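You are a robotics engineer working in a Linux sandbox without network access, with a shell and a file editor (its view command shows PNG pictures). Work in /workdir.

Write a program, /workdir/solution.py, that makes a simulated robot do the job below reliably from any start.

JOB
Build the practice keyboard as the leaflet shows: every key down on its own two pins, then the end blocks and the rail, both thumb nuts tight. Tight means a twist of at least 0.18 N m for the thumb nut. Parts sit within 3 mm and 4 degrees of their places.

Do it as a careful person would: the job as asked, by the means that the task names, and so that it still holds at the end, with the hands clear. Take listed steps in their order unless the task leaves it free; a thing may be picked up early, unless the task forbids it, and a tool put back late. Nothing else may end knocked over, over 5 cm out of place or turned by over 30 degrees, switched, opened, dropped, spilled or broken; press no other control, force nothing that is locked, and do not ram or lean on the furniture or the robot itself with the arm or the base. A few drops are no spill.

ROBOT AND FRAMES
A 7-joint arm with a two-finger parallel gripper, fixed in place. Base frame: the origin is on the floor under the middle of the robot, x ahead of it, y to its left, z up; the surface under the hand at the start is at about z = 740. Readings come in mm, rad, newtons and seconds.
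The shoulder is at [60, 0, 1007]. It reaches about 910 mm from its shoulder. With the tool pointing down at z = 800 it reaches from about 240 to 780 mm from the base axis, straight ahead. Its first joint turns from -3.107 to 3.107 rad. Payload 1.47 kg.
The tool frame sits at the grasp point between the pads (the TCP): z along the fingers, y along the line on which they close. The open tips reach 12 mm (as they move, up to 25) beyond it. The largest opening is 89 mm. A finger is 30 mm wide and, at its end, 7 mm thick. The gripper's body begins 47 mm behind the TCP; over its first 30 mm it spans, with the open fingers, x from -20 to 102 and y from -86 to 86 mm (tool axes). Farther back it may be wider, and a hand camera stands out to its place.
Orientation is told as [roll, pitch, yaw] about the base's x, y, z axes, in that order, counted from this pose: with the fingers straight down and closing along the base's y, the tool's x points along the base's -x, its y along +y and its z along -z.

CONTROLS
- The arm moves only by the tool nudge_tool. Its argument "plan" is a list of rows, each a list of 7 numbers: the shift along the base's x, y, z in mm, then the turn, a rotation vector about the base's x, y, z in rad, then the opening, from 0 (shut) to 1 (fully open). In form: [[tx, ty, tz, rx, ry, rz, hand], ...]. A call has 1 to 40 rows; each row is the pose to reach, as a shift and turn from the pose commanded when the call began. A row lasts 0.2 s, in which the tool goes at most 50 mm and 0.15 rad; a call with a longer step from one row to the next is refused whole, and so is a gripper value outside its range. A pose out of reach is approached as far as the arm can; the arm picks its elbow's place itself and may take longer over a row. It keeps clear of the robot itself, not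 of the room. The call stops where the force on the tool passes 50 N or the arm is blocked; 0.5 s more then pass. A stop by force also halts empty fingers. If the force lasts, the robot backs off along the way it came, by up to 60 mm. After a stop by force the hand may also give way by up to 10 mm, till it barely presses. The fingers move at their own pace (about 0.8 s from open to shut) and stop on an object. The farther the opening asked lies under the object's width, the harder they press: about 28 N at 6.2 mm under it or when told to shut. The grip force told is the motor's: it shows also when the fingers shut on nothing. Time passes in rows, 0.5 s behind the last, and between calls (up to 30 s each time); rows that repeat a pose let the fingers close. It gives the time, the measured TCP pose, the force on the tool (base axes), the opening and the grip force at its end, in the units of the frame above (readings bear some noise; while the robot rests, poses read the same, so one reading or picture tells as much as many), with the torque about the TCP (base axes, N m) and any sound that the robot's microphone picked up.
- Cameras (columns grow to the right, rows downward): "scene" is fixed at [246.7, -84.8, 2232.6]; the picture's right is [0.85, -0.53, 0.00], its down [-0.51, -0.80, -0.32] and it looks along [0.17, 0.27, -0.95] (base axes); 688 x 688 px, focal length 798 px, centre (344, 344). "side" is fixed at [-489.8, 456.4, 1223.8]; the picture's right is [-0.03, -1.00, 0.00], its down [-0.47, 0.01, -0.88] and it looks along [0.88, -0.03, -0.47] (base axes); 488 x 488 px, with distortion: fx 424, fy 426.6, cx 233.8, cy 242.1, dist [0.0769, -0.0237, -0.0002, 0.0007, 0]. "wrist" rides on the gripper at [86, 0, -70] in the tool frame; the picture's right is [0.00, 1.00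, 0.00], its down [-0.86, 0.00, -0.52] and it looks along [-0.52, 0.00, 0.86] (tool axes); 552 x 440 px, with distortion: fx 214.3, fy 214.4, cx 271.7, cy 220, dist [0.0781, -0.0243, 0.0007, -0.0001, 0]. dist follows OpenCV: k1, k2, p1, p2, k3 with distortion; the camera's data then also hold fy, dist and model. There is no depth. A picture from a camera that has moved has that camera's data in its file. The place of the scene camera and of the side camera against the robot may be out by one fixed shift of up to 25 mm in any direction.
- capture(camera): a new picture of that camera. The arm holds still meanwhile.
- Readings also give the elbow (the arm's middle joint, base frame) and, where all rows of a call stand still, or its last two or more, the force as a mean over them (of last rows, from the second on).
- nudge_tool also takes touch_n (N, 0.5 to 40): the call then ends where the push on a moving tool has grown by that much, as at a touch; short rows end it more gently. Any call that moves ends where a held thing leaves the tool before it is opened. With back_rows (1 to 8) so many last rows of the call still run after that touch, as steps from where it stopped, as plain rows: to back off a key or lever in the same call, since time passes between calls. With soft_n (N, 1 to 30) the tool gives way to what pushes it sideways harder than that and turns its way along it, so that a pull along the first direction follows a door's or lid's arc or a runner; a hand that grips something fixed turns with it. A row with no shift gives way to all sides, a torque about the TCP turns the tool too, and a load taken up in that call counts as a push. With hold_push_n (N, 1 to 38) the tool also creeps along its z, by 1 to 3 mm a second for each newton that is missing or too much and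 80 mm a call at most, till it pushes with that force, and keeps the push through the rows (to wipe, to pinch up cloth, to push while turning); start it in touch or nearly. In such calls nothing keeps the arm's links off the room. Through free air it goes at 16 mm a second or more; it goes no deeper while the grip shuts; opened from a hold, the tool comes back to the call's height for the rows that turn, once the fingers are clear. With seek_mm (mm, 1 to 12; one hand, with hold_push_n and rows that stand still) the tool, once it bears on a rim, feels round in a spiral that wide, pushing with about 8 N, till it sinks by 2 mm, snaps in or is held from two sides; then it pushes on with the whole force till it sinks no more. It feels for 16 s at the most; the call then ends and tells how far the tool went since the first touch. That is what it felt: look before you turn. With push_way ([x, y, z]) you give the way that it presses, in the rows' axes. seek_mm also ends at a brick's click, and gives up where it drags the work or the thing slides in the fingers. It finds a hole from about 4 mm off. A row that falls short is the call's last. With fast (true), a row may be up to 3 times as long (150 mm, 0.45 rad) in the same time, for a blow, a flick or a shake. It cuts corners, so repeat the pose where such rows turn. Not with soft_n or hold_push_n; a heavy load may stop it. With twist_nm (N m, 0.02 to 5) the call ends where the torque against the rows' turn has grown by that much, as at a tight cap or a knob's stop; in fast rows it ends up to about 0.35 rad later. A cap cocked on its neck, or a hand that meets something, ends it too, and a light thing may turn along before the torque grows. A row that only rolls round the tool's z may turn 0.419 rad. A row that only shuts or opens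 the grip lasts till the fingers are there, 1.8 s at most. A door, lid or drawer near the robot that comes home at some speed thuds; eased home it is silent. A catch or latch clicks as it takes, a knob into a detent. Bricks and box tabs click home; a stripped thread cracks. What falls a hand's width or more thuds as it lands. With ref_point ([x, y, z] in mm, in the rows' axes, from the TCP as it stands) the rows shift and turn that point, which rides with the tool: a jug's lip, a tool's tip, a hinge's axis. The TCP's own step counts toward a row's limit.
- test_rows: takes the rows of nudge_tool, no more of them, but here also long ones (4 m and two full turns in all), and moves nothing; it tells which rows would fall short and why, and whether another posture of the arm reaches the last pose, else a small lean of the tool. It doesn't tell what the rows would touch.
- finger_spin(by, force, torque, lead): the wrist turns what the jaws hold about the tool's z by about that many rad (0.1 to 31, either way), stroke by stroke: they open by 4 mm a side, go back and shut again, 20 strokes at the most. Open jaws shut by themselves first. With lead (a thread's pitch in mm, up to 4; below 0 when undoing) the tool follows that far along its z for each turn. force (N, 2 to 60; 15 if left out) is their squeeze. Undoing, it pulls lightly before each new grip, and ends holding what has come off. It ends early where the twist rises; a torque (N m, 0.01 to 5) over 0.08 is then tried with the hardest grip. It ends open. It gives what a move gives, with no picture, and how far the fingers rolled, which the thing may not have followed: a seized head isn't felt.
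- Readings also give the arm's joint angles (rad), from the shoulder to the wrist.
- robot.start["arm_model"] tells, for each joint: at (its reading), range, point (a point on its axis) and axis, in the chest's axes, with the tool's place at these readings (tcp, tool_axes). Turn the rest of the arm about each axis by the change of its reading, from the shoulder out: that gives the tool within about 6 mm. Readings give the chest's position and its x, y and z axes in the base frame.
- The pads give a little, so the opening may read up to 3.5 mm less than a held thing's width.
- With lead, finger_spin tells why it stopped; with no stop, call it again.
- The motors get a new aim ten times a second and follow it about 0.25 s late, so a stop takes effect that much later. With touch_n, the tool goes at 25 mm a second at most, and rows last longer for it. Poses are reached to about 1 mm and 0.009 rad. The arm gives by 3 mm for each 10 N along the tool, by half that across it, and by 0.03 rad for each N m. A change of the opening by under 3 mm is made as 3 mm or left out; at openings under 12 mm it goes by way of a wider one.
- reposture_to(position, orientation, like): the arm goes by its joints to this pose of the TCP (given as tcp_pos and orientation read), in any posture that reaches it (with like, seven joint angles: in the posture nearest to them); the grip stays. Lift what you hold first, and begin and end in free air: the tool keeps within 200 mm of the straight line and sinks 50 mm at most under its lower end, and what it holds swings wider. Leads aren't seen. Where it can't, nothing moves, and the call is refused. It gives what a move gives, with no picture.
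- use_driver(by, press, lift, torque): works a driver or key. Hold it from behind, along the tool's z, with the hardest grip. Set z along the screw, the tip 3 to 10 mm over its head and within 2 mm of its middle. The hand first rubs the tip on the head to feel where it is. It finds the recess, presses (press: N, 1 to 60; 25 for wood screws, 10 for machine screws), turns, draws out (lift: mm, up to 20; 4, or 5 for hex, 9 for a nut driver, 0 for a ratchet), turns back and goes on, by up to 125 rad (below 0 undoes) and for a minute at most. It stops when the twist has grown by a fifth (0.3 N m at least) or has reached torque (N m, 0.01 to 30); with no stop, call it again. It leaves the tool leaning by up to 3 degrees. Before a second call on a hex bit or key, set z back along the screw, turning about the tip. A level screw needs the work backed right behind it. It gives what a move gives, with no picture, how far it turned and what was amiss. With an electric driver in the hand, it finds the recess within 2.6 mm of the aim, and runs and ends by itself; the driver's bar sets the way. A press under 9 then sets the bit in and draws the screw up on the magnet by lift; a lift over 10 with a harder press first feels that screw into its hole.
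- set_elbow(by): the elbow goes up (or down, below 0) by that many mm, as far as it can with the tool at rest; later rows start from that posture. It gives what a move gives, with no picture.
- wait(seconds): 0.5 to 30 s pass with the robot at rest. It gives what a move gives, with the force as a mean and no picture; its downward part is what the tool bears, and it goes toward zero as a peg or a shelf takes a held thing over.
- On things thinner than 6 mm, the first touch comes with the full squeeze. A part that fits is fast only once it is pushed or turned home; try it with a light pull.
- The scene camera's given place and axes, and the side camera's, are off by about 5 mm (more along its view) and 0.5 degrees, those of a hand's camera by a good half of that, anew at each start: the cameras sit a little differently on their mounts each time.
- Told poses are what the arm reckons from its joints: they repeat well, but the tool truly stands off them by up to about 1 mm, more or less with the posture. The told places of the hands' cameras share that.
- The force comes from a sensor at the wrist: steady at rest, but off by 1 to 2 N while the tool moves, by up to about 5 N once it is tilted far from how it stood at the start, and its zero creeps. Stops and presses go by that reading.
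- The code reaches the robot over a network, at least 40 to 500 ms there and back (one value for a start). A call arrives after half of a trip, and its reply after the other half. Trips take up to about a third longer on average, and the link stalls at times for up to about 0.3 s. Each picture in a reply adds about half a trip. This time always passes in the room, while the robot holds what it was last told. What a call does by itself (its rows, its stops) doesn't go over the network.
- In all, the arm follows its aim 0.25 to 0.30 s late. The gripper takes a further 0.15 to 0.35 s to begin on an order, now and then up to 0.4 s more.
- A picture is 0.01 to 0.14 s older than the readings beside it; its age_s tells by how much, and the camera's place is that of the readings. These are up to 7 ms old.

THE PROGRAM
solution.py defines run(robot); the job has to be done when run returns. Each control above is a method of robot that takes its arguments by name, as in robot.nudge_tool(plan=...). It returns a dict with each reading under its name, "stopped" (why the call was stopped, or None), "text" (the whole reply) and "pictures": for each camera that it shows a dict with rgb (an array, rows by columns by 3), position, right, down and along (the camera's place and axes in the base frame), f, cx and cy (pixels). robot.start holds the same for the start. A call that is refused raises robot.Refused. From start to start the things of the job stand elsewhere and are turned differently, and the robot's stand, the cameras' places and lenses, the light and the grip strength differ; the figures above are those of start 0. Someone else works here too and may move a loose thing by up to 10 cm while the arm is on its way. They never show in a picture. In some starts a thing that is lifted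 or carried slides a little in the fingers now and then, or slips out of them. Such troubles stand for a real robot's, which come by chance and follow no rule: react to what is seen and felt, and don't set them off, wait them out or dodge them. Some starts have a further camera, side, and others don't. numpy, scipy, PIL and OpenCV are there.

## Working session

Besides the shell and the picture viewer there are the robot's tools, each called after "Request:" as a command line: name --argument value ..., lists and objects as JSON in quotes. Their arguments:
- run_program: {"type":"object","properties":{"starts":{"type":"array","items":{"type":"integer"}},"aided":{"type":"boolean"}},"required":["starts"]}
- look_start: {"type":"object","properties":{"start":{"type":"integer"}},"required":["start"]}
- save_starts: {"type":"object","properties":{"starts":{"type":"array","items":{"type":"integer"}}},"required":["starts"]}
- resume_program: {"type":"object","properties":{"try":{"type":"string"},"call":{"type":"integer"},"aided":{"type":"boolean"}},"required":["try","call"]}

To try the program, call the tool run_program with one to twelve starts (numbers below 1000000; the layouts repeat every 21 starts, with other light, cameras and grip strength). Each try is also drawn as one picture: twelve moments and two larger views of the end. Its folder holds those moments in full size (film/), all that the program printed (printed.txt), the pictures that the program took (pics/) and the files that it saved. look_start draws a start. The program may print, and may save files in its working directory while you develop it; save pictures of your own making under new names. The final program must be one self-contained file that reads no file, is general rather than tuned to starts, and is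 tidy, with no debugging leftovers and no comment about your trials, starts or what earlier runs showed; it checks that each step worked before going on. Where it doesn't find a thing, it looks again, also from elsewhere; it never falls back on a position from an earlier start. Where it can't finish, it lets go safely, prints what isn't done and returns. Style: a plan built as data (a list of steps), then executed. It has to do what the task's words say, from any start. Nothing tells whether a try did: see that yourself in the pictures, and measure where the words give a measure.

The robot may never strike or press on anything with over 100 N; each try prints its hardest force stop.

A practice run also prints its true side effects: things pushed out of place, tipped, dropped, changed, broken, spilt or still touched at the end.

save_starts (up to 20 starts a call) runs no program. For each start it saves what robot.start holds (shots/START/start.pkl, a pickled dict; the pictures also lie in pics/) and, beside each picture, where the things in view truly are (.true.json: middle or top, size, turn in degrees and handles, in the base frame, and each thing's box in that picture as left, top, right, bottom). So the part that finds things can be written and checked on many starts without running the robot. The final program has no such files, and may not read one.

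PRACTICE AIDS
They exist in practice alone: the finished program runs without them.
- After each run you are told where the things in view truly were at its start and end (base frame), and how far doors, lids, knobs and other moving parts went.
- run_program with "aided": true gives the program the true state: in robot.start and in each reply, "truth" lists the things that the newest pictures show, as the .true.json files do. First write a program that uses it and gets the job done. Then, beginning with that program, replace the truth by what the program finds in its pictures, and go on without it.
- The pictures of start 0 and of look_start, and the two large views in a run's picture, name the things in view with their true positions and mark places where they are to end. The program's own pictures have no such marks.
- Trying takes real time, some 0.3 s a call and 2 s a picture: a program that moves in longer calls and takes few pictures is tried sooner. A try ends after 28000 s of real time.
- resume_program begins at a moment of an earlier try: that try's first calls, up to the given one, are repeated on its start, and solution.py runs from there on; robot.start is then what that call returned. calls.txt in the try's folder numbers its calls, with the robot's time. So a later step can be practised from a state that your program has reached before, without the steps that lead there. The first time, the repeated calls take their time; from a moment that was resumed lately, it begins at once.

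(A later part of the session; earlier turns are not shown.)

View /workdir/pics/m1.png

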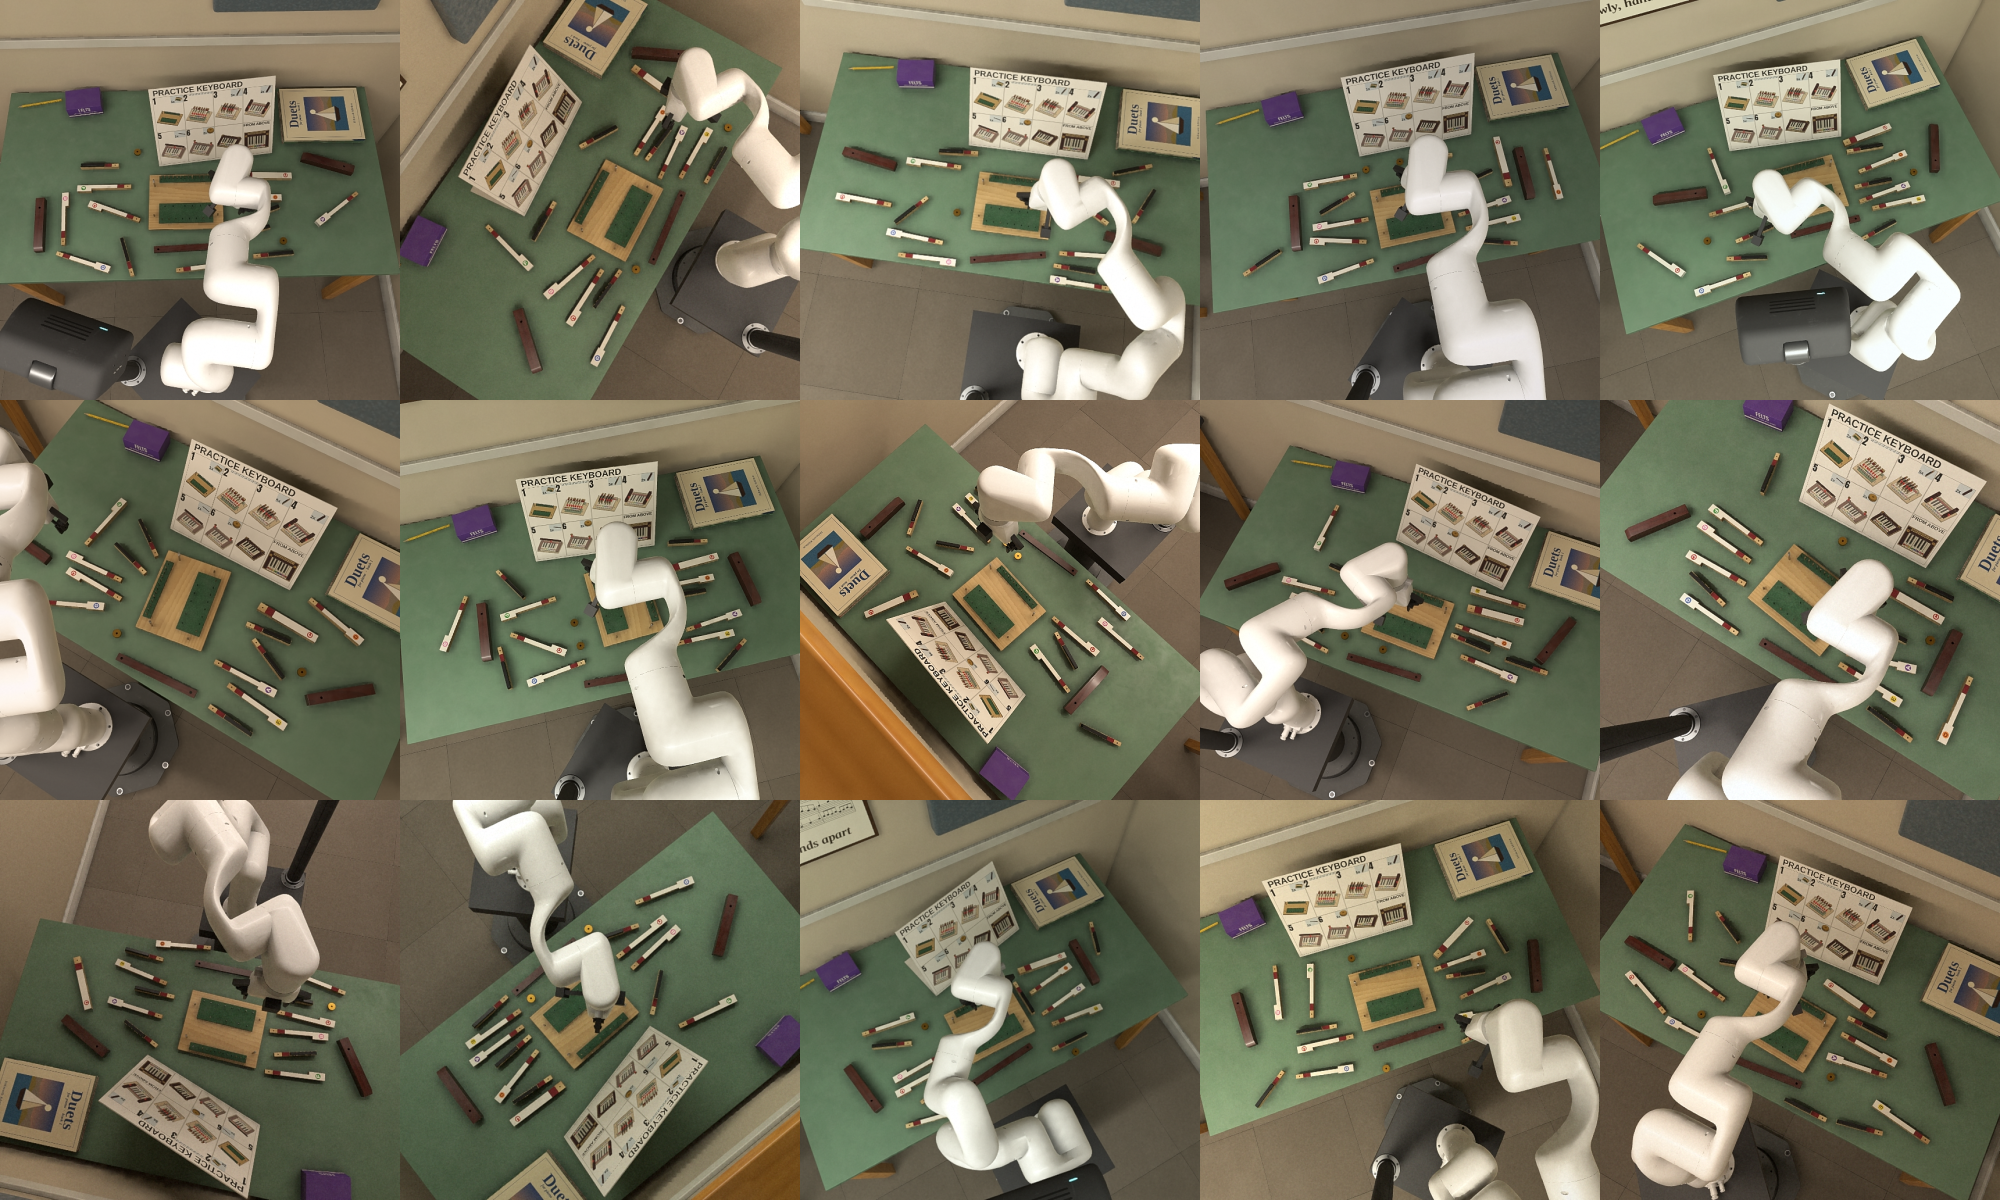

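```bash
cd /workdir; mkdir -p dev; cat > dev/truth.py <<'E'
import json,glob,pickle,numpy as np
def things(i):
    seen=set();th=[]
    for f in sorted(glob.glob(f'/workdir/shots/{i}/pics/*.true.json')):
        for t in json.load(open(f))['things']:
            k=(t['name'],tuple(t['centre']))
            if k not in seen: seen.add(k); th.append(t)
    return th
def start(i): return pickle.load(open(f'/workdir/shots/{i}/start.pkl','rb'))
E
python3 -c "
import sys; sys.path.insert(0,'dev')
from truth import *
for i in range(21):
    o=[]
    for t in things(i):
        c=np.array(t['centre'][:2])-[60,0]; r=np.hypot(*c)
        if r>705 or r<290:
            az=np.degrees(np.arctan2(c[1],c[0]))
            rear=(t['yaw']+90-az+180)%360-180
            o.append('%s r%.0f az%.0f rear%.0f'%(t['name'][:6],r,az,rear))
    print(i,'; '.join(o))
"
cat > solution.py <<'E'
import numpy as np, time, pickle
from scipy.spatial.transform import Rotation as Rot
R0=np.diag([-1.,1,-1])
def run(robot):
    st={'r':robot.start}
    print(robot.start.get('truth'))
    print([m for m in dir(robot) if not m.startswith('_')])
    def pose():
        r=st['r']; return np.array(r['tcp_pos']), Rot.from_euler('xyz',r['orientation']).as_matrix()@R0
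    def go(p,R,hand=1.0):
        p0,Rc=pose(); d=np.array(p)-p0; w=Rot.from_matrix(R@Rc.T).as_rotvec()
        n=int(max(np.linalg.norm(d)/45,np.linalg.norm(w)/0.14))+1
        t=time.time()
        st['r']=robot.nudge_tool(plan=[[*(d*k/n),*(w*k/n),hand] for k in range(1,n+1)])
        print('go',np.round(p),time.time()-t,list(st['r'].get('pictures',{})),st['r']['text'])
    def ori(yaw,pitch=0): return Rot.from_euler('z',yaw,degrees=True).as_matrix()@Rot.from_euler('y',pitch,degrees=True).as_matrix()@R0
    def cap(c='wrist'):
        t=time.time(); r=robot.capture(camera=c); print('cap',time.time()-t,list(r),r['text'])
    def look(pt,yaw,pitch,dist):
        R=ori(yaw,pitch); cam=np.array(pt)-R@np.array([-.52,0,.855])*dist
        go(cam-R@np.array([86,0,-70]),R); cap()
    look([494,298,760],48,0,300)
    look([494,298,760],48,15,230)
    look([494,298,760],48,0,190)
    look([494,298,760],-42,0,300)
    look([494,298,760],-42,0,190)
    look([494,298,760],138,0,190)
    look([494,298,760],90,0,300)
    look([640,480,840],48,-20,260)
    cap('scene')
E
```

```text
0 green  r745 az63 rear-137; wide r r709 az17 rear130; black  r805 az-1 rear-89; end bl r757 az76 rear127; end bl r751 az7 rear38
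1 wide r r714 az-21 rear106; black  r730 az47 rear-63; end bl r785 az-39 rear-115
2 green  r709 az50 rear129; wide r r706 az-17 rear-160; black  r719 az25 rear-127; end bl r871 az39 rear-60; end bl r740 az-34 rear37
3 green  r724 az74 rear157; end bl r706 az88 rear-159
4 orange r709 az18 rear23; black  r742 az81 rear130; black  r769 az71 rear-33; end bl r806 az88 rear-12; end bl r777 az14 rear21
5 green  r730 az37 rear-31; purple r285 az-42 rear-65; end bl r793 az50 rear-83
6 green  r707 az75 rear-120; black  r794 az73 rear-118; end bl r741 az94 rear-45; end bl r830 az12 rear-76
7 end bl r717 az-41 rear-113
8 red do r757 az58 rear-151; green  r711 az37 rear-128; purple r259 az-26 rear-65; black  r716 az29 rear-114; end bl r857 az49 rear32
9 orange r754 az1 rear42; green  r707 az66 rear-111; wide r r717 az15 rear-151
10 red do r721 az98 rear-16; green  r747 az69 rear-21; end bl r778 az81 rear-137
11 orange r759 az-37 rear114
12 pink d r770 az86 rear-69; black  r738 az70 rear8; black  r763 az20 rear-74
13 wide r r801 az-22 rear-179; black  r741 az41 rear68; end bl r787 az-46 rear48
14 yellow r750 az-38 rear-49; blue d r238 az24 rear-120; wide r r706 az-42 rear137; black  r732 az-57 rear-32; end bl r854 az-53 rear-148
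15 black  r851 az75 rear-18; end bl r755 az100 rear-89
16 orange r247 az-43 rear139
17 wide r r705 az-82 rear126; end bl r712 az-101 rear55
18 black  r742 az-44 rear24
19 pink d r785 az76 rear-41; black  r723 az12 rear41; end bl r815 az86 rear-40
20 green  r816 az-9 rear173; black  r763 az-18 rear36; end bl r709 az3 rear-142; end bl r727 az-87 rear83
```

Request:
run_program --starts '[0]' --aided true

```text
start 0: the program ran to its end; ended at 23 s after 17 calls; force stops 0; side effects: none; picture: runs/003_start0/film.png
truly, at the start (base frame, mm): key bed middle [494.0, 298.0, 776.0], turned 48.0 degrees; red dot piano key middle [349.0, 390.0, 750.0], turned 140.0 degrees; orange dot piano key middle [648.0, 130.0, 750.0], turned 47.0 degrees; yellow dot piano key middle [552.0, 26.0, 750.0], turned 39.0 degrees; green dot piano key middle [396.0, 665.0, 750.0], turned -164.0 degrees; blue dot piano key middle [122.0, 333.0, 750.0], turned -133.0 degrees; purple dot piano key middle [619.0, 56.0, 750.0], turned 37.0 degrees; pink dot piano key middle [201.0, 469.0, 750.0], turned -112.0 degrees; wide red dot piano key middle [736.0, 213.0, 750.0], turned 57.0 degrees; black piano key middle [37.0, 533.0, 755.0], turned -9.0 degrees; black piano key middle [331.0, 517.0, 755.0], turned -165.0 degrees; black piano key middle [486.0, -26.0, 755.0], turned 29.0 degrees; black piano key middle [669.0, 182.0, 755.0], turned 40.0 degrees; black piano key middle [865.0, -12.0, 755.0], turned -180.0 degrees; end block middle [237.0, 736.0, 755.0], turned 113.0 degrees; end block middle [805.0, 95.0, 755.0], turned -45.0 degrees
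truly, at the end (base frame, mm): key bed middle [494.0, 298.0, 776.0], turned 48.0 degrees; red dot piano key middle [349.0, 390.0, 750.0], turned 140.0 degrees; orange dot piano key middle [648.0, 130.0, 750.0], turned 47.0 degrees; yellow dot piano key middle [552.0, 26.0, 750.0], turned 39.0 degrees; green dot piano key middle [396.0, 665.0, 750.0], turned -164.0 degrees; blue dot piano key middle [122.0, 333.0, 750.0], turned -133.0 degrees; purple dot piano key middle [619.0, 56.0, 750.0], turned 37.0 degrees; pink dot piano key middle [201.0, 469.0, 750.0], turned -112.0 degrees; wide red dot piano key middle [736.0, 213.0, 750.0], turned 57.0 degrees; black piano key middle [37.0, 533.0, 755.0], turned -9.0 degrees; black piano key middle [331.0, 517.0, 755.0], turned -165.0 degrees; black piano key middle [486.0, -26.0, 755.0], turned 29.0 degrees; black piano key middle [669.0, 182.0, 755.0], turned 40.0 degrees; black piano key middle [865.0, -12.0, 755.0], turned -180.0 degrees; end block middle [237.0, 736.0, 755.0], turned 113.0 degrees; end block middle [805.0, 95.0, 755.0], turned -45.0 degrees
[] clock: 12.7
tcp_pos: [483.6, 307.3, 852.5]
orientation: [0.0, 0.0, -0.73]
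ft_force: [-0.2, 0.3, 0.2]
ft_torque: [-0.03, -0.02, 0.0]
gripper_width: 88.8
finger_force: 0.0
joint angles: [2.793, -0.62, -2.028, 1.948, -0.667, 1.004, -1.333]
elbow: [254.0, -20.0, 1232.1]
joints allow a turn about the tool's z of: [4.538, -1.92]
chest position: [0.1, 0.0, 1007.0]
chest axes: [[1.0, 0.0, 0.0], [0.0, 1.0, 0.0], [0.0, 0.0, 1.0]]
cap 0.6418375968933105 ['stopped', 'text', 'taken', 'truth', 'pictures'] taken
go [504. 289. 852.] 2.214203119277954 [] clock: 17.5
tcp_pos: [497.5, 295.0, 851.5]
orientation: [0.0, -0.002, 1.302]
ft_force: [0.4, -0.1, -0.4]
ft_torque: [0.01, 0.06, 0.0]
gripper_width: 88.8
finger_force: 0.0
joint angles: [2.669, -1.63, -1.3, 1.859, -1.552, 1.845, -3.065]
elbow: [344.1, -89.1, 1003.0]
out of reach, approached as far as the arm can: row 16 (row 16: joint 7 at its end (1 is at the shoulder); short by 1.0 mm and 0.157 rad)
joints allow a turn about the tool's z of: [6.109, 0.0]
chest position: [0.1, 0.0, 1007.0]
chest axes: [[1.0, -0.0001, 0.0], [0.0001, 1.0, 0.0], [0.0, 0.0, 1.0]]
cap 0.71366286277771 ['stopped', 'text', 'taken', 'truth', 'pictures'] taken
go [494. 228. 946.] 0.8135676383972168 [] clock: 19.2
tcp_pos: [497.4, 294.0, 852.1]
orientation: [-0.002, 0.0, 1.3]
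ft_force: [-0.1, 0.0, -0.2]
ft_torque: [0.0, -0.02, 0.0]
gripper_width: 88.8
finger_force: 0.1
joint angles: [2.667, -1.627, -1.302, 1.859, -1.55, 1.847, -3.063]
elbow: [344.1, -89.1, 1004.0]
out of reach, approached as far as the arm can: row 1 (row 1: joint 7 at its end (1 is at the shoulder); short by 38.0 mm and 0.087 rad)
joints allow a turn about the tool's z of: [6.109, 0.0]
chest position: [0.1, 0.0, 1007.0]
chest axes: [[1.0, 0.0, 0.0], [0.0, 1.0, 0.0], [0.0, 0.0, 1.0]]
cap 0.5945398807525635 ['stopped', 'text', 'taken', 'truth', 'pictures'] taken
go [574. 407. 966.] 0.9397690296173096 [] clock: 21.8
tcp_pos: [575.0, 406.5, 966.9]
orientation: [0.002, -0.346, 0.836]
ft_force: [0.3, 0.2, 0.0]
ft_torque: [-0.01, 0.05, -0.03]
gripper_width: 88.8
finger_force: 0.1
joint angles: [2.913, -1.494, -1.206, 1.541, -1.663, 1.63, -2.672]
elbow: [354.1, -18.2, 1048.0]
joints allow a turn about the tool's z of: [5.76, -0.349]
chest position: [0.1, 0.0, 1007.0]
chest axes: [[1.0, 0.0, 0.0], [0.0, 1.0, 0.0], [0.0, 0.0, 1.0]]
cap 0.5798871517181396 ['stopped', 'text', 'taken', 'truth', 'pictures'] taken
cap 0.7543079853057861 ['stopped', 'text', 'taken', 'truth', 'pictures'] taken
```

```bash
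cd /workdir; ls runs/003_start0 runs/003_start0/pics; cat runs/003_start0/calls.txt; grep -E "^(go|joint|\[')" runs/003_start0/printed.txt | cut -c1-200; cat runs/003_start0/pics/002_wrist.json
cat > dev/mont.py <<'E'
import sys,cv2,numpy as np
def mont(ims,out,cols=2,scale=1):
    ims=[cv2.imread(i) if isinstance(i,str) else i for i in ims]
    h=max(i.shape[0] for i in ims); w=max(i.shape[1] for i in ims)
    ims=[cv2.copyMakeBorder(i,0,h-i.shape[0],0,w-i.shape[1],cv2.BORDER_CONSTANT) for i in ims]
    while len(ims)%cols: ims.append(np.zeros_like(ims[0]))
    m=np.vstack([np.hstack(ims[k:k+cols]) for k in range(0,len(ims),cols)])
    if scale!=1: m=cv2.resize(m,None,fx=scale,fy=scale,interpolation=cv2.INTER_CUBIC if scale>1 else cv2.INTER_AREA)
    cv2.imwrite(out,m)
if __name__=='__main__':
    mont(sys.argv[3:],'/workdir/pics/m.png',int(sys.argv[1]),float(sys.argv[2]))
E
python3 dev/mont.py 3 1.1 $(ls runs/003_start0/pics/*wrist.png | tail -8 | sed -n '1p;2p;3p;5p;6p;8p')
```

```text
runs/003_start0:
calls.txt
film
film.png
pics
printed.txt
solution.py

runs/003_start0/pics:
000_scene.json
000_scene.png
000_side.json
000_side.png
000_wrist.json
000_wrist.png
002_wrist.json
002_wrist.png
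004_wrist.json
004_wrist.png
007_wrist.json
007_wrist.png
010_wrist.json
010_wrist.png
012_wrist.json
012_wrist.png
015_wrist.json
015_wrist.png
017_wrist.json
017_wrist.png
019_wrist.json
019_wrist.png
020_scene.json
020_scene.png
1 2.7 s nudge_tool
2 3.1 s capture
3 4.8 s nudge_tool
4 5.2 s capture
5 6.7 s nudge_tool
6 7.1 s capture
7 10.6 s nudge_tool
8 11.0 s capture
9 12.7 s nudge_tool
10 13.1 s capture
11 17.5 s nudge_tool
12 17.9 s capture
13 19.2 s nudge_tool
14 19.7 s capture
15 21.8 s nudge_tool
16 22.3 s capture
17 22.8 s capture
['Refused', 'start']
go [447. 246. 946.] 1.2622413635253906 [] clock: 2.7
joint angles: [2.185, -0.415, -1.484, 2.096, -0.464, 1.131, -3.058]
joints allow a turn about the tool's z of: [6.283, -0.349]
go [494. 298. 891.] 0.8171584606170654 [] clock: 4.8
joint angles: [2.929, -0.843, -1.943, 1.566, -0.738, 1.552, -2.885]
joints allow a turn about the tool's z of: [5.934, -0.349]
go [485. 288. 852.] 0.8375833034515381 [] clock: 6.7
joint angles: [2.609, -0.852, -1.78, 1.955, -0.927, 1.171, -2.777]
joints allow a turn about the tool's z of: [6.109, -0.349]
go [442. 345. 946.] 1.6602132320404053 [] clock: 10.6
joint angles: [2.745, -0.466, -1.838, 1.885, -0.492, 1.168, -1.323]
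joints allow a turn about the tool's z of: [4.538, -2.094]
go [484. 307. 852.] 0.7778067588806152 [] clock: 12.7
joint angles: [2.793, -0.62, -2.028, 1.948, -0.667, 1.004, -1.333]
joints allow a turn about the tool's z of: [4.538, -1.92]
go [504. 289. 852.] 2.214203119277954 [] clock: 17.5
joint angles: [2.669, -1.63, -1.3, 1.859, -1.552, 1.845, -3.065]
joints allow a turn about the tool's z of: [6.109, 0.0]
go [494. 228. 946.] 0.8135676383972168 [] clock: 19.2
joint angles: [2.667, -1.627, -1.302, 1.859, -1.55, 1.847, -3.063]
joints allow a turn about the tool's z of: [6.109, 0.0]
go [574. 407. 966.] 0.9397690296173096 [] clock: 21.8
joint angles: [2.913, -1.494, -1.206, 1.541, -1.663, 1.63, -2.672]
joints allow a turn about the tool's z of: [5.76, -0.349]
{"position": [389.9, 182.7, 1017.7], "right": [-0.743, 0.6692, -0.0037], "down": [0.5723, 0.6383, 0.5149], "along": [0.3469, 0.3804, -0.8573], "f": 214.3, "cx": 271.7, "cy": 220.0, "fy": 214.4, "dist": [0.0781, -0.0243, 0.0007, -0.0001, 0], "model": "radial", "age_s": 0.032}
```

View /workdir/pics/m.png

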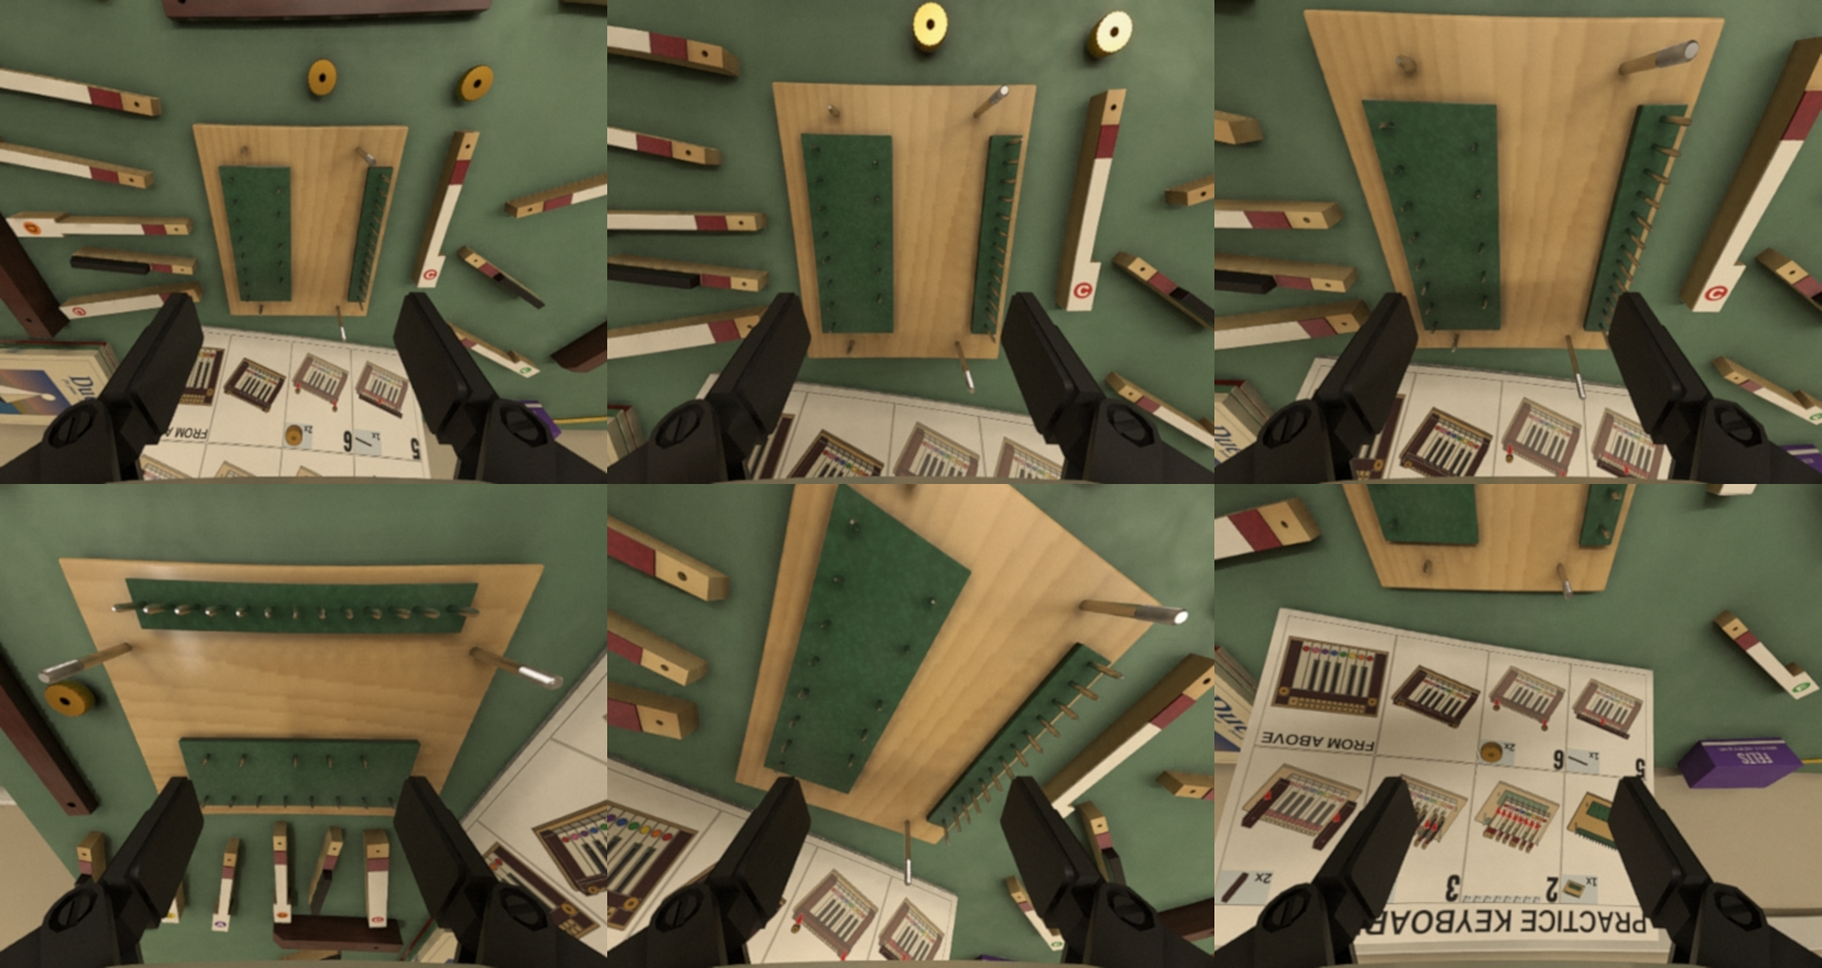

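```bash
cd /workdir; cat > dev/x_arm.py <<'E'
import numpy as np, time, pickle
from scipy.spatial.transform import Rotation as Rot
DOWN=np.diag([-1.,1,-1])
def rotv(v): return Rot.from_rotvec(v).as_matrix()
def logr(R): return Rot.from_matrix(R).as_rotvec()
def rz(a): return rotv([0,0,a])
def wrap(a): return (a+np.pi)%(2*np.pi)-np.pi
class Kin:
    def __init__(s,start):
        m=start['arm_model']; C=np.array(start['chest axes']).T; o=np.array(start['chest position'])
        s.at=np.array(m['at']); s.lim=np.array(m['range']); s.pt=np.array(m['point'])@C.T+o
        s.ax=np.array(m['axis'])@C.T; s.ax/=np.linalg.norm(s.ax,axis=1)[:,None]
        s.p=C@np.array(m['tcp'])+o; s.R=Rot.from_matrix(C@np.array(m['tool_axes']).T).as_matrix()
    def fk(s,q):
        R=np.eye(3);t=np.zeros(3);A=[];P=[]
        Rs=Rot.from_rotvec(s.ax*(q-s.at)[:,None]).as_matrix()
        for i in range(7):
            A.append(R@s.ax[i]);P.append(R@s.pt[i]+t)
            t=t+R@(s.pt[i]-Rs[i]@s.pt[i]);R=R@Rs[i]
        p=R@s.p+t;A=np.array(A);P=np.array(P)
        return p,R@s.R,np.vstack([np.cross(A,p-P).T/300,A.T])
    def ik(s,p,R,margin=0.06):
        az=np.arctan2(p[1],p[0]-60); yaw=np.arctan2(-R[0,1],R[1,1])
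        q=np.array([az,0.3,0,1.6,0,1.2,np.clip(wrap(az-yaw-np.pi),-2.9,2.9)])
        W=np.array([1,1,.15,1,1,1,1.])
        for k in range(80):
            p1,R1,J=s.fk(q); e=np.r_[(p-p1)/300,logr(R@R1.T)]
            if np.abs(e).max()<1e-3: return q
            w=W*np.where((q<=s.lim[:,0]+margin)|(q>=s.lim[:,1]-margin),0.02,1)
            Jw=J*w; d=w*(Jw.T@np.linalg.solve(Jw@Jw.T+1e-5*np.eye(6),e))
            q=np.clip(q+d*min(1,.4/np.abs(d).max()),s.lim[:,0]+margin,s.lim[:,1]-margin)
        return None
class Arm:
    def __init__(s,robot):
        s.robot=robot;s.kin=Kin(robot.start);s.read(robot.start);s.cp,s.cR=s.p,s.R;s.hand=1.0
    def read(s,r):
        s.r=r;s.p=np.array(r['tcp_pos']);s.R=Rot.from_euler('xyz',r['orientation']).as_matrix()@DOWN;s.q=np.array(r['joint angles'])
    def rows(s,poses,**k):
        plan=[[*(p-s.cp),*logr(R@s.cR.T),s.hand] for p,R in poses]
        r=s.robot.nudge_tool(plan=[[float(x) for x in row] for row in plan],**k);s.read(r)
        if r['stopped'] or 'out of reach' in r['text']:
            s.cp,s.cR=s.p,s.R; print('STOP',r['stopped'],r['text'])
        else: s.cp,s.cR=poses[-1]
        return r
    def line(s,p,R=None,step=40,hold=0,**k):
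        R=s.cR if R is None else R;p=np.array(p,float)
        d=p-s.cp;w=logr(R@s.cR.T);n=int(max(np.linalg.norm(d)/step,np.linalg.norm(w)/.13))+1
        return s.rows([(s.cp+d*i/n,rotv(w*i/n)@s.cR) for i in range(1,n+1)]+[(p,R)]*hold,**k)
    def jump(s,p,R):
        q=s.kin.ik(np.array(p,float),R)
        if q is None: print('no ik',p);return False
        try: r=s.robot.reposture_to(position=[float(x) for x in p],orientation=[float(x) for x in Rot.from_matrix(R@DOWN).as_euler('xyz')],like=[float(x) for x in q])
        except s.robot.Refused as e: print('refused',e);return False
        s.read(r);s.cp,s.cR=np.array(p,float),R
        print('jump',r['clock'],np.round(s.p-p,1),np.round(logr(s.R@R.T),4),np.round(q,2),np.round(s.q-q,2),r['stopped'])
        return True
def ori(yaw,pitch=0,roll=0): return Rot.from_euler('ZYX',[yaw,pitch,roll],degrees=True).as_matrix()@DOWN
def lookpose(pt,yaw,pitch,dist,roll=0):
    R=ori(yaw,pitch,roll); cam=np.array(pt)-R@np.array([-.52,0,.855])*dist
    return cam-R@np.array([86,0,-70]),R
E
cat dev/x_arm.py > solution.py; cat >> solution.py <<'E'
def run(robot):
    A=Arm(robot); data=[]
    th=robot.start['truth']; th=th['things'] if isinstance(th,dict) else th
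    def cap(tag):
        r=robot.capture(camera='wrist'); data.append(dict(tag=tag,pic=r['pictures']['wrist'],p=A.p,R=A.R,q=A.q))
    def look(tag,pt,yaw,pitch,dist,roll=0):
        p,R=lookpose(pt,yaw,pitch,dist,roll)
        if A.p[2]<900: A.line(A.cp+[0,0,910-A.p[2]])
        if A.jump(np.r_[p[:2],max(p[2],910)],R):
            A.line(p,R,hold=2); cap(tag)
    bed=[t for t in th if t['name']=='key bed'][0]; b=np.array([*bed['centre'][:2],755.]); y0=bed['yaw']
    for yaw in (0,45,90,135,225,270,315):
        look(('bed',bed),b,y0+yaw,0,240)
        look(('bed',bed),b,y0+yaw,22,200)
    Rb=rz(np.radians(y0))
    for yaw,loc,pitch,d in ((270,[0,70,10],0,165),(270,[-60,70,10],-15,175),(270,[60,70,10],-15,175),(270,[0,-50,5],0,140),(270,[0,-60,5],-15,140),(90,[0,80,10],-10,160),(0,[-100,30,20],-10,170),(180,[100,30,20],-10,170)):
        look(('bed',bed),b+Rb@loc,y0+yaw,pitch,d)
    for t in th:
        if t['name']=='key bed': continue
        c=np.array(t['centre'])
        look((t['name'],t),c,t['yaw']+270,20,165)
        look((t['name'],t),c,t['yaw'],0,165)
    pickle.dump(data,open('data.pkl','wb'))
    A.line(A.cp+[0,0,60])
    for d in ([.3,0,0],[.3,0,0],[.3,0,0],[-.3,0,0],[0,.5,0],[0,0,.3],[0,0,0]):
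        A.line(A.cp+d,hold=1); print(d,np.round(A.p-A.cp,2),np.round(logr(A.R@A.cR.T),4))
E
```

```text
(no output)
```

Request:
run_program --starts '[16]' --aided true

```text
start 16: the program ran to its end; ended at 277 s after 204 calls; force stops 0; side effects: none; picture: runs/004_start16/film.png
truly, at the start (base frame, mm): key bed middle [496.0, 19.0, 776.0], turned -92.0 degrees; red dot piano key middle [409.0, 281.0, 750.0], turned 177.0 degrees; orange dot piano key middle [240.0, -169.0, 750.0], turned 6.0 degrees; yellow dot piano key middle [361.0, -290.0, 750.0], turned -12.0 degrees; green dot piano key middle [596.0, 269.0, 750.0], turned -176.0 degrees; blue dot piano key middle [284.0, 306.0, 750.0], turned -12.0 degrees; purple dot piano key middle [487.0, -282.0, 750.0], turned -6.0 degrees; pink dot piano key middle [470.0, 265.0, 750.0], turned -174.0 degrees; wide red dot piano key middle [437.0, -479.0, 750.0], turned 117.0 degrees; black piano key middle [354.0, 229.0, 755.0], turned 178.0 degrees; black piano key middle [534.0, 263.0, 755.0], turned -167.0 degrees; black piano key middle [298.0, -296.0, 755.0], turned -5.0 degrees; black piano key middle [567.0, -244.0, 755.0], turned -26.0 degrees; black piano key middle [423.0, -231.0, 755.0], turned -2.0 degrees; end block middle [538.0, 455.0, 755.0], turned 121.0 degrees; end block middle [609.0, -421.0, 755.0], turned -28.0 degrees
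truly, at the end (base frame, mm): key bed middle [496.0, 19.0, 776.0], turned -92.0 degrees; red dot piano key middle [409.0, 281.0, 750.0], turned 177.0 degrees; orange dot piano key middle [240.0, -169.0, 750.0], turned 6.0 degrees; yellow dot piano key middle [361.0, -290.0, 750.0], turned -12.0 degrees; green dot piano key middle [596.0, 269.0, 750.0], turned -176.0 degrees; blue dot piano key middle [284.0, 306.0, 750.0], turned -12.0 degrees; purple dot piano key middle [487.0, -282.0, 750.0], turned -6.0 degrees; pink dot piano key middle [470.0, 265.0, 750.0], turned -174.0 degrees; wide red dot piano key middle [437.0, -479.0, 750.0], turned 117.0 degrees; black piano key middle [354.0, 229.0, 755.0], turned 178.0 degrees; black piano key middle [534.0, 263.0, 755.0], turned -167.0 degrees; black piano key middle [298.0, -296.0, 755.0], turned -5.0 degrees; black piano key middle [567.0, -244.0, 755.0], turned -26.0 degrees; black piano key middle [423.0, -231.0, 755.0], turned -2.0 degrees; end block middle [538.0, 455.0, 755.0], turned 121.0 degrees; end block middle [609.0, -421.0, 755.0], turned -28.0 degrees
16 -0.0009 -0.0026] [-0.74  0.65 -0.    1.31 -0.34  1.33  2.03] [-0.01  0.    0.01 -0.   -0.01  0.    0.  ] None
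jump 189.7 [-0.   0.2  0.3] [ 0.     -0.0045  0.002 ] [-0.9   0.52  0.    1.5   0.    1.12  0.2 ] [ 0.01 -0.   -0.02  0.    0.01 -0.   -0.01] None
jump 196.0 [-0.3  0.1 -0.3] [ 0.0019 -0.0038  0.0035] [ 0.83  0.01  0.    2.19 -0.24  1.23  2.55] [-0.12 -0.    0.12  0.01 -0.   -0.01  0.  ] None
jump 201.7 [-0.1  0.2  0.1] [-0.0001 -0.004  -0.0007] [ 0.66 -0.25  0.    2.48  0.    0.92  0.7 ] [ 0.01 -0.   -0.01  0.   -0.01 -0.    0.01] None
jump 207.0 [-0.1 -0.3  0. ] [-0.0008  0.0037 -0.0031] [ 0.68  0.43 -0.    1.64 -0.33  1.25  2.15] [ 0.01  0.   -0.01 -0.01  0.01  0.01 -0.  ] None
jump 212.7 [-0.1 -0.1  0.2] [-0.0007  0.0029 -0.0033] [0.51 0.29 0.   1.84 0.   1.01 0.28] [-0.04  0.    0.04 -0.01 -0.01  0.01  0.01] None
jump 219.6 [-0.1  0.3  0.5] [-0.0001  0.     -0.0039] [-1.05  0.05 -0.    2.13  0.21  1.26 -2.62] [ 0.2  -0.   -0.2   0.    0.01  0.   -0.  ] None
jump 228.8 [0.2 0.3 0.9] [ 0.0018 -0.0022  0.0003] [-0.89 -0.23  0.    2.45  0.    0.91  2.34] [-0.02 -0.    0.02 -0.    0.01  0.   -0.01] None
jump 237.2 [ 0.4 -0.1  0.2] [0.0039 0.0012 0.0026] [-0.62  0.4   0.    1.7   0.38  1.13 -1.91] [-0.04  0.    0.05 -0.01 -0.02  0.    0.01] None
jump 242.1 [-0.1 -0.   0.2] [0.0027 0.0009 0.0028] [-0.87  0.4   0.49  1.74 -0.21  1.06 -2.99] [ 0.01 -0.   -0.01 -0.    0.01  0.   -0.01] None
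jump 246.4 [ 0.1 -0.3  0.6] [ 0.0019 -0.0001  0.0007] [-0.74  0.15  0.    2.02  0.28  1.22 -2.41] [ 0.01  0.   -0.01 -0.    0.    0.   -0.  ] None
jump 255.7 [0.  0.3 0. ] [-0.004   0.0001  0.0039] [-0.57 -0.06  0.    2.28  0.    0.92  2.61] [ 0.07 -0.   -0.07  0.   -0.01 -0.    0.01] None
no ik [558.99804469 467.61689813 910.        ]
jump 260.8 [-0.7  1.5  1. ] [-0.0043 -0.0026  0.0002] [0.76 0.73 0.   1.16 0.   1.25 1.79] [ 0.    0.    0.   -0.01 -0.01  0.01  0.01] None
no ik [ 597.49934564 -442.62958503  910.        ]
jump 266.8 [ 1.1  1.1 -0.3] [-0.0032 -0.0017 -0.0003] [-0.65  0.92 -0.    0.83  0.    1.39  2.98] [ 0.01 -0.01 -0.02  0.02  0.01 -0.01 -0.  ] None
[0.3, 0, 0] [ 0.12  0.29 -0.38] [-0.0008  0.0027 -0.0003]
[0.3, 0, 0] [-0.18  0.29 -0.38] [-0.0008  0.0027 -0.0003]
[0.3, 0, 0] [-0.58  0.19 -0.38] [-0.0008  0.0027 -0.0003]
[-0.3, 0, 0] [-0.28  0.19 -0.38] [-0.0008  0.0027 -0.0003]
[0, 0.5, 0] [-0.28 -0.21 -0.38] [-0.0008  0.0027 -0.0003]
[0, 0, 0.3] [-0.28 -0.21 -0.67] [-0.0008  0.0027 -0.0003]
[0, 0, 0] [-0.18 -0.21 -0.67] [-0.0008  0.0027 -0.0003]
```

```bash
cd /workdir; ls runs/004_start16; python3 - <<'E'
import pickle,sys,cv2
sys.path.insert(0,'dev')
from mont import mont
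D=pickle.load(open('runs/004_start16/data.pkl','rb'))
print([(i,d['tag'][0][:8]) for i,d in enumerate(D)])
g=lambda i:D[i]['pic']['rgb'][:,:,::-1]
mont([g(i) for i in (14,17,19,20)],'pics/m.png',2,1.7)
E
```

```text
calls.txt
data.pkl
film
film.png
pics
printed.txt
solution.py
[(0, 'bed'), (1, 'bed'), (2, 'bed'), (3, 'bed'), (4, 'bed'), (5, 'bed'), (6, 'bed'), (7, 'bed'), (8, 'bed'), (9, 'bed'), (10, 'bed'), (11, 'bed'), (12, 'bed'), (13, 'bed'), (14, 'bed'), (15, 'bed'), (16, 'bed'), (17, 'bed'), (18, 'bed'), (19, 'bed'), (20, 'bed'), (21, 'bed'), (22, 'red dot '), (23, 'red dot '), (24, 'orange d'), (25, 'yellow d'), (26, 'yellow d'), (27, 'green do'), (28, 'green do'), (29, 'blue dot'), (30, 'blue dot'), (31, 'purple d'), (32, 'purple d'), (33, 'pink dot'), (34, 'pink dot'), (35, 'wide red'), (36, 'wide red'), (37, 'black pi'), (38, 'black pi'), (39, 'black pi'), (40, 'black pi'), (41, 'black pi'), (42, 'black pi'), (43, 'black pi'), (44, 'black pi'), (45, 'black pi'), (46, 'black pi'), (47, 'end bloc'), (48, 'end bloc')]
```

View /workdir/pics/m.png

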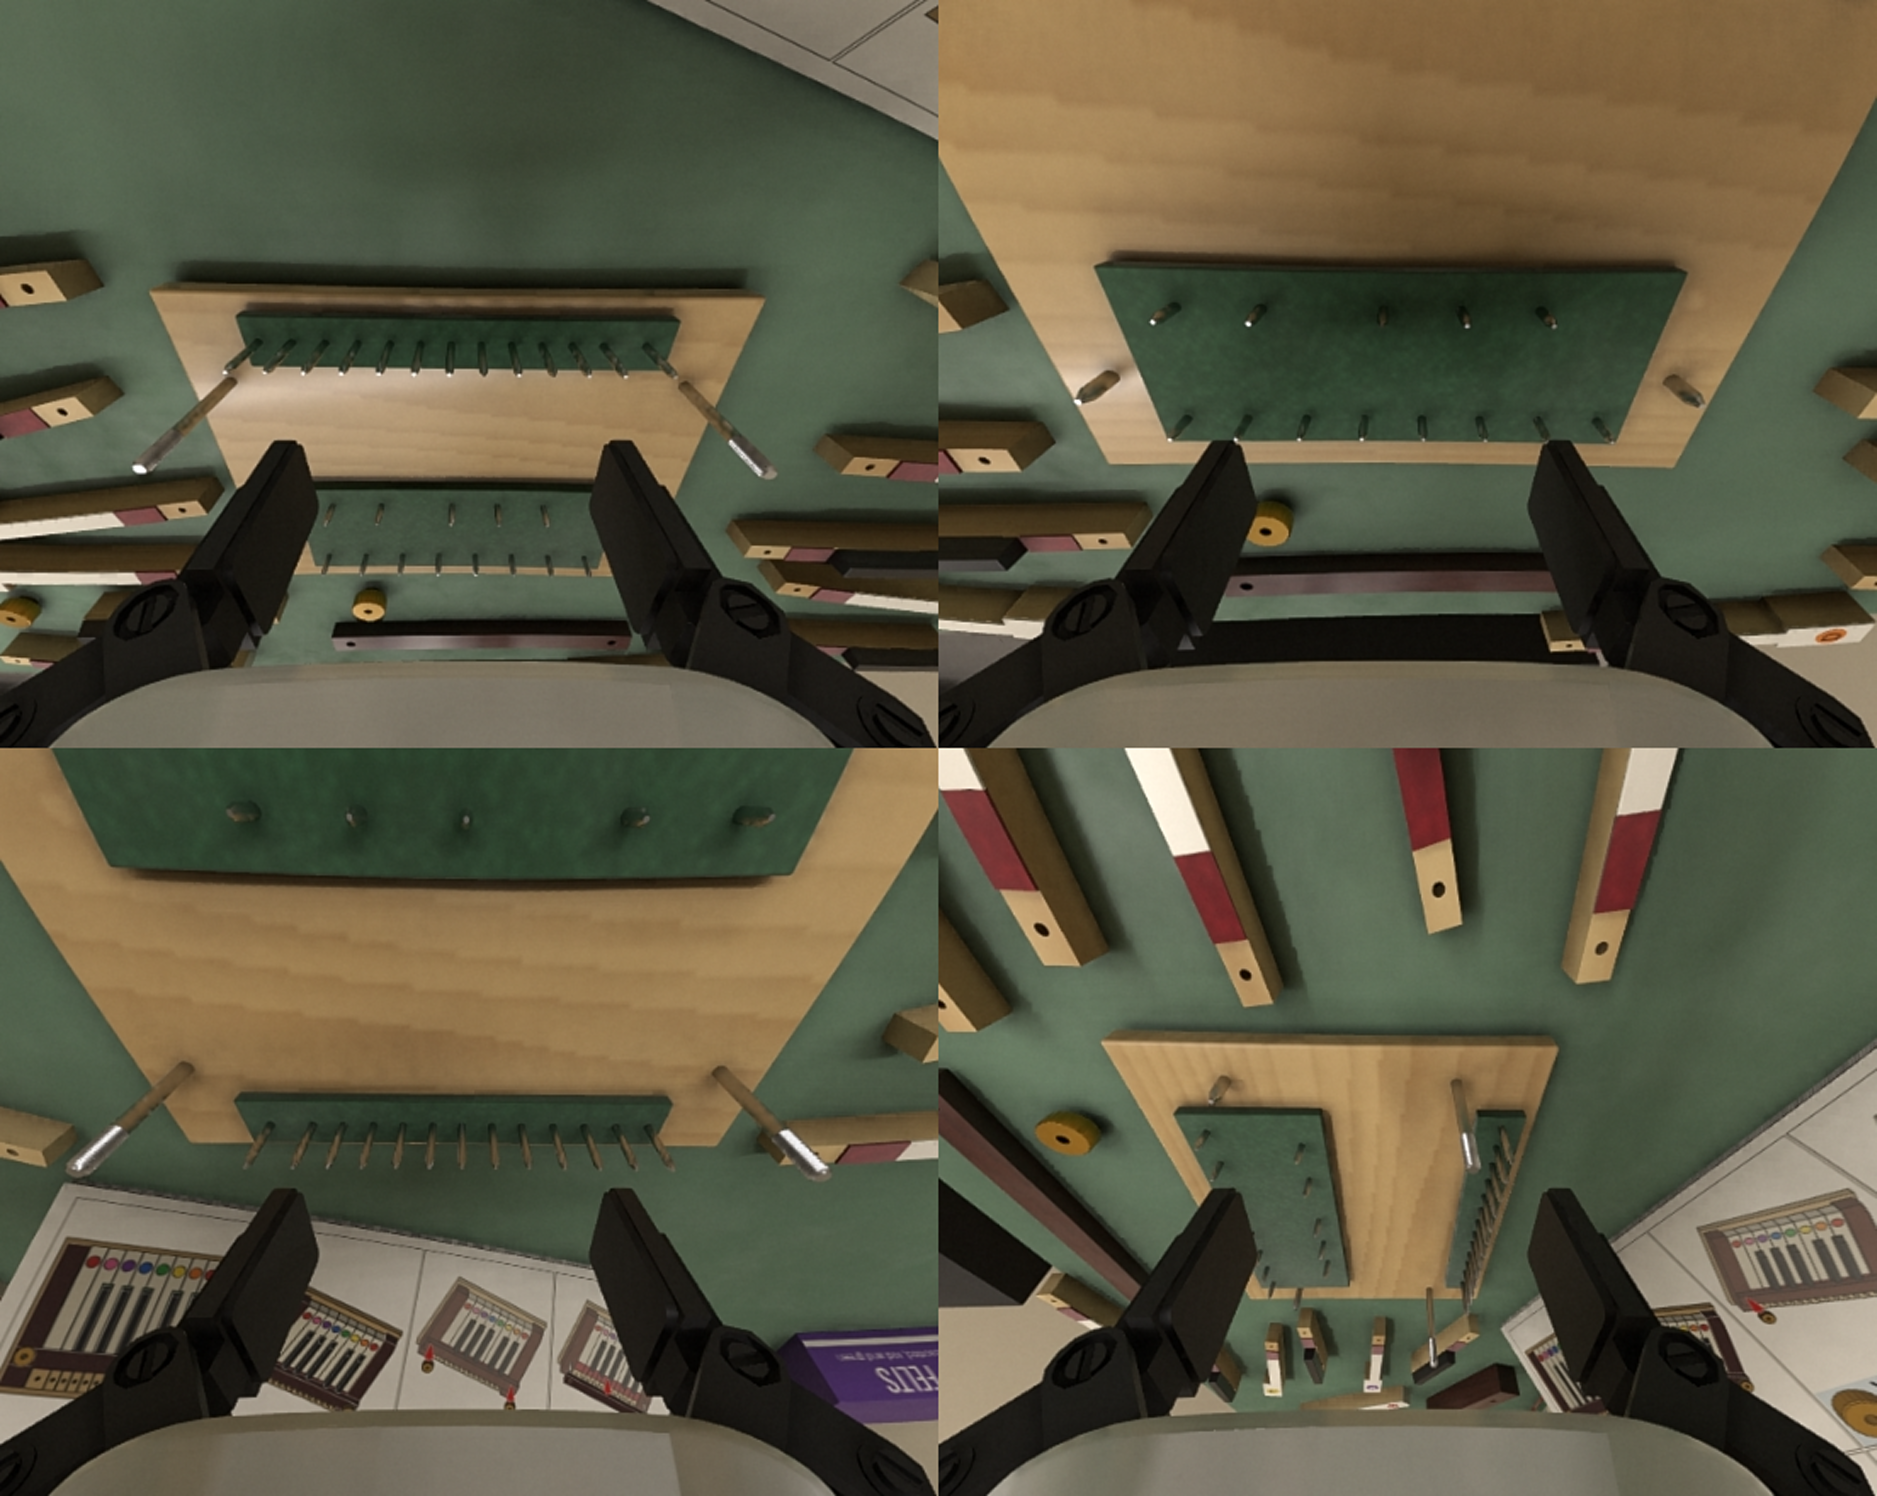

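```bash
cd /workdir; python3 - <<'E'
import sys; sys.path.insert(0,'dev')
from truth import *
from x_arm import *
import cv2
from mont import mont
ims=[]
for i in range(0,40):
    s=start(i); w=s['pictures']['wrist']; R=Rot.from_euler('xyz',s['orientation']).as_matrix()@DOWN
    if i%3==0 or i==16: print(i,np.round(R.T@(w['position']-s['tcp_pos']),1),np.round(R.T@w['along'],3),w['f'],w['fy'],w['cx'],w['cy'],w['dist'],s['gripper_width'], 'dist' in s['pictures']['scene'])
    if i<20: ims.append(w['rgb'][240:,:,::-1])
mont(ims,'pics/m.png',4,0.6)
E
```

```text
0 [ 86.2   0.2 -71.2] [-0.517  0.001  0.856] 214.3 214.4 271.7 220.0 [ 0.0781 -0.0243  0.0007 -0.0001  0.    ] 88.8 False
3 [ 86.9  -0.2 -71.6] [-0.517 -0.     0.856] 214.3 214.4 271.7 220.0 [ 0.0781 -0.0243  0.0007 -0.0001  0.    ] 88.9 False
6 [ 87.2   0.6 -70.9] [-0.517 -0.001  0.856] 214.3 214.4 271.7 220.0 [ 0.0781 -0.0243  0.0007 -0.0001  0.    ] 88.8 False
9 [ 86.9  -0.2 -71.7] [-0.517 -0.001  0.856] 214.3 214.4 271.7 220.0 [ 0.0781 -0.0243  0.0007 -0.0001  0.    ] 88.8 False
12 [ 86.5  -0.3 -71.1] [-0.518  0.001  0.855] 214.3 214.4 271.7 220.0 [ 0.0781 -0.0243  0.0007 -0.0001  0.    ] 88.7 False
15 [ 86.9  -0.2 -71.6] [-0.518 -0.     0.855] 214.3 214.4 271.7 220.0 [ 0.0781 -0.0243  0.0007 -0.0001  0.    ] 88.9 False
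16 [ 86.6  -1.1 -71.9] [-0.517  0.     0.856] 214.3 214.4 271.7 220.0 [ 0.0781 -0.0243  0.0007 -0.0001  0.    ] 88.8 False
18 [ 85.7   0.1 -71.1] [-0.518 -0.     0.855] 214.3 214.4 271.7 220.0 [ 0.0781 -0.0243  0.0007 -0.0001  0.    ] 88.7 False
21 [ 87.1   0.5 -72. ] [-0.517  0.001  0.856] 214.3 214.4 271.7 220.0 [ 0.0781 -0.0243  0.0007 -0.0001  0.    ] 88.8 False
24 [ 86.5   0.4 -71.1] [-0.516 -0.     0.857] 214.3 214.4 271.7 220.0 [ 0.0781 -0.0243  0.0007 -0.0001  0.    ] 88.8 False
27 [ 86.1  -0.3 -71.5] [-0.518  0.001  0.855] 214.3 214.4 271.7 220.0 [ 0.0781 -0.0243  0.0007 -0.0001  0.    ] 88.8 False
30 [ 86.1   0.5 -71.5] [-0.519  0.     0.855] 214.3 214.4 271.7 220.0 [ 0.0781 -0.0243  0.0007 -0.0001  0.    ] 88.8 False
33 [ 85.6  -0.3 -71.6] [-0.517 -0.     0.856] 214.3 214.4 271.7 220.0 [ 0.0781 -0.0243  0.0007 -0.0001  0.    ] 88.8 False
36 [ 87.   -0.1 -71.8] [-0.516  0.     0.857] 214.3 214.4 271.7 220.0 [ 0.0781 -0.0243  0.0007 -0.0001  0.    ] 88.9 False
39 [ 85.7   0.1 -71.2] [-0.516  0.001  0.857] 214.3 214.4 271.7 220.0 [ 0.0781 -0.0243  0.0007 -0.0001  0.    ] 88.8 False
```

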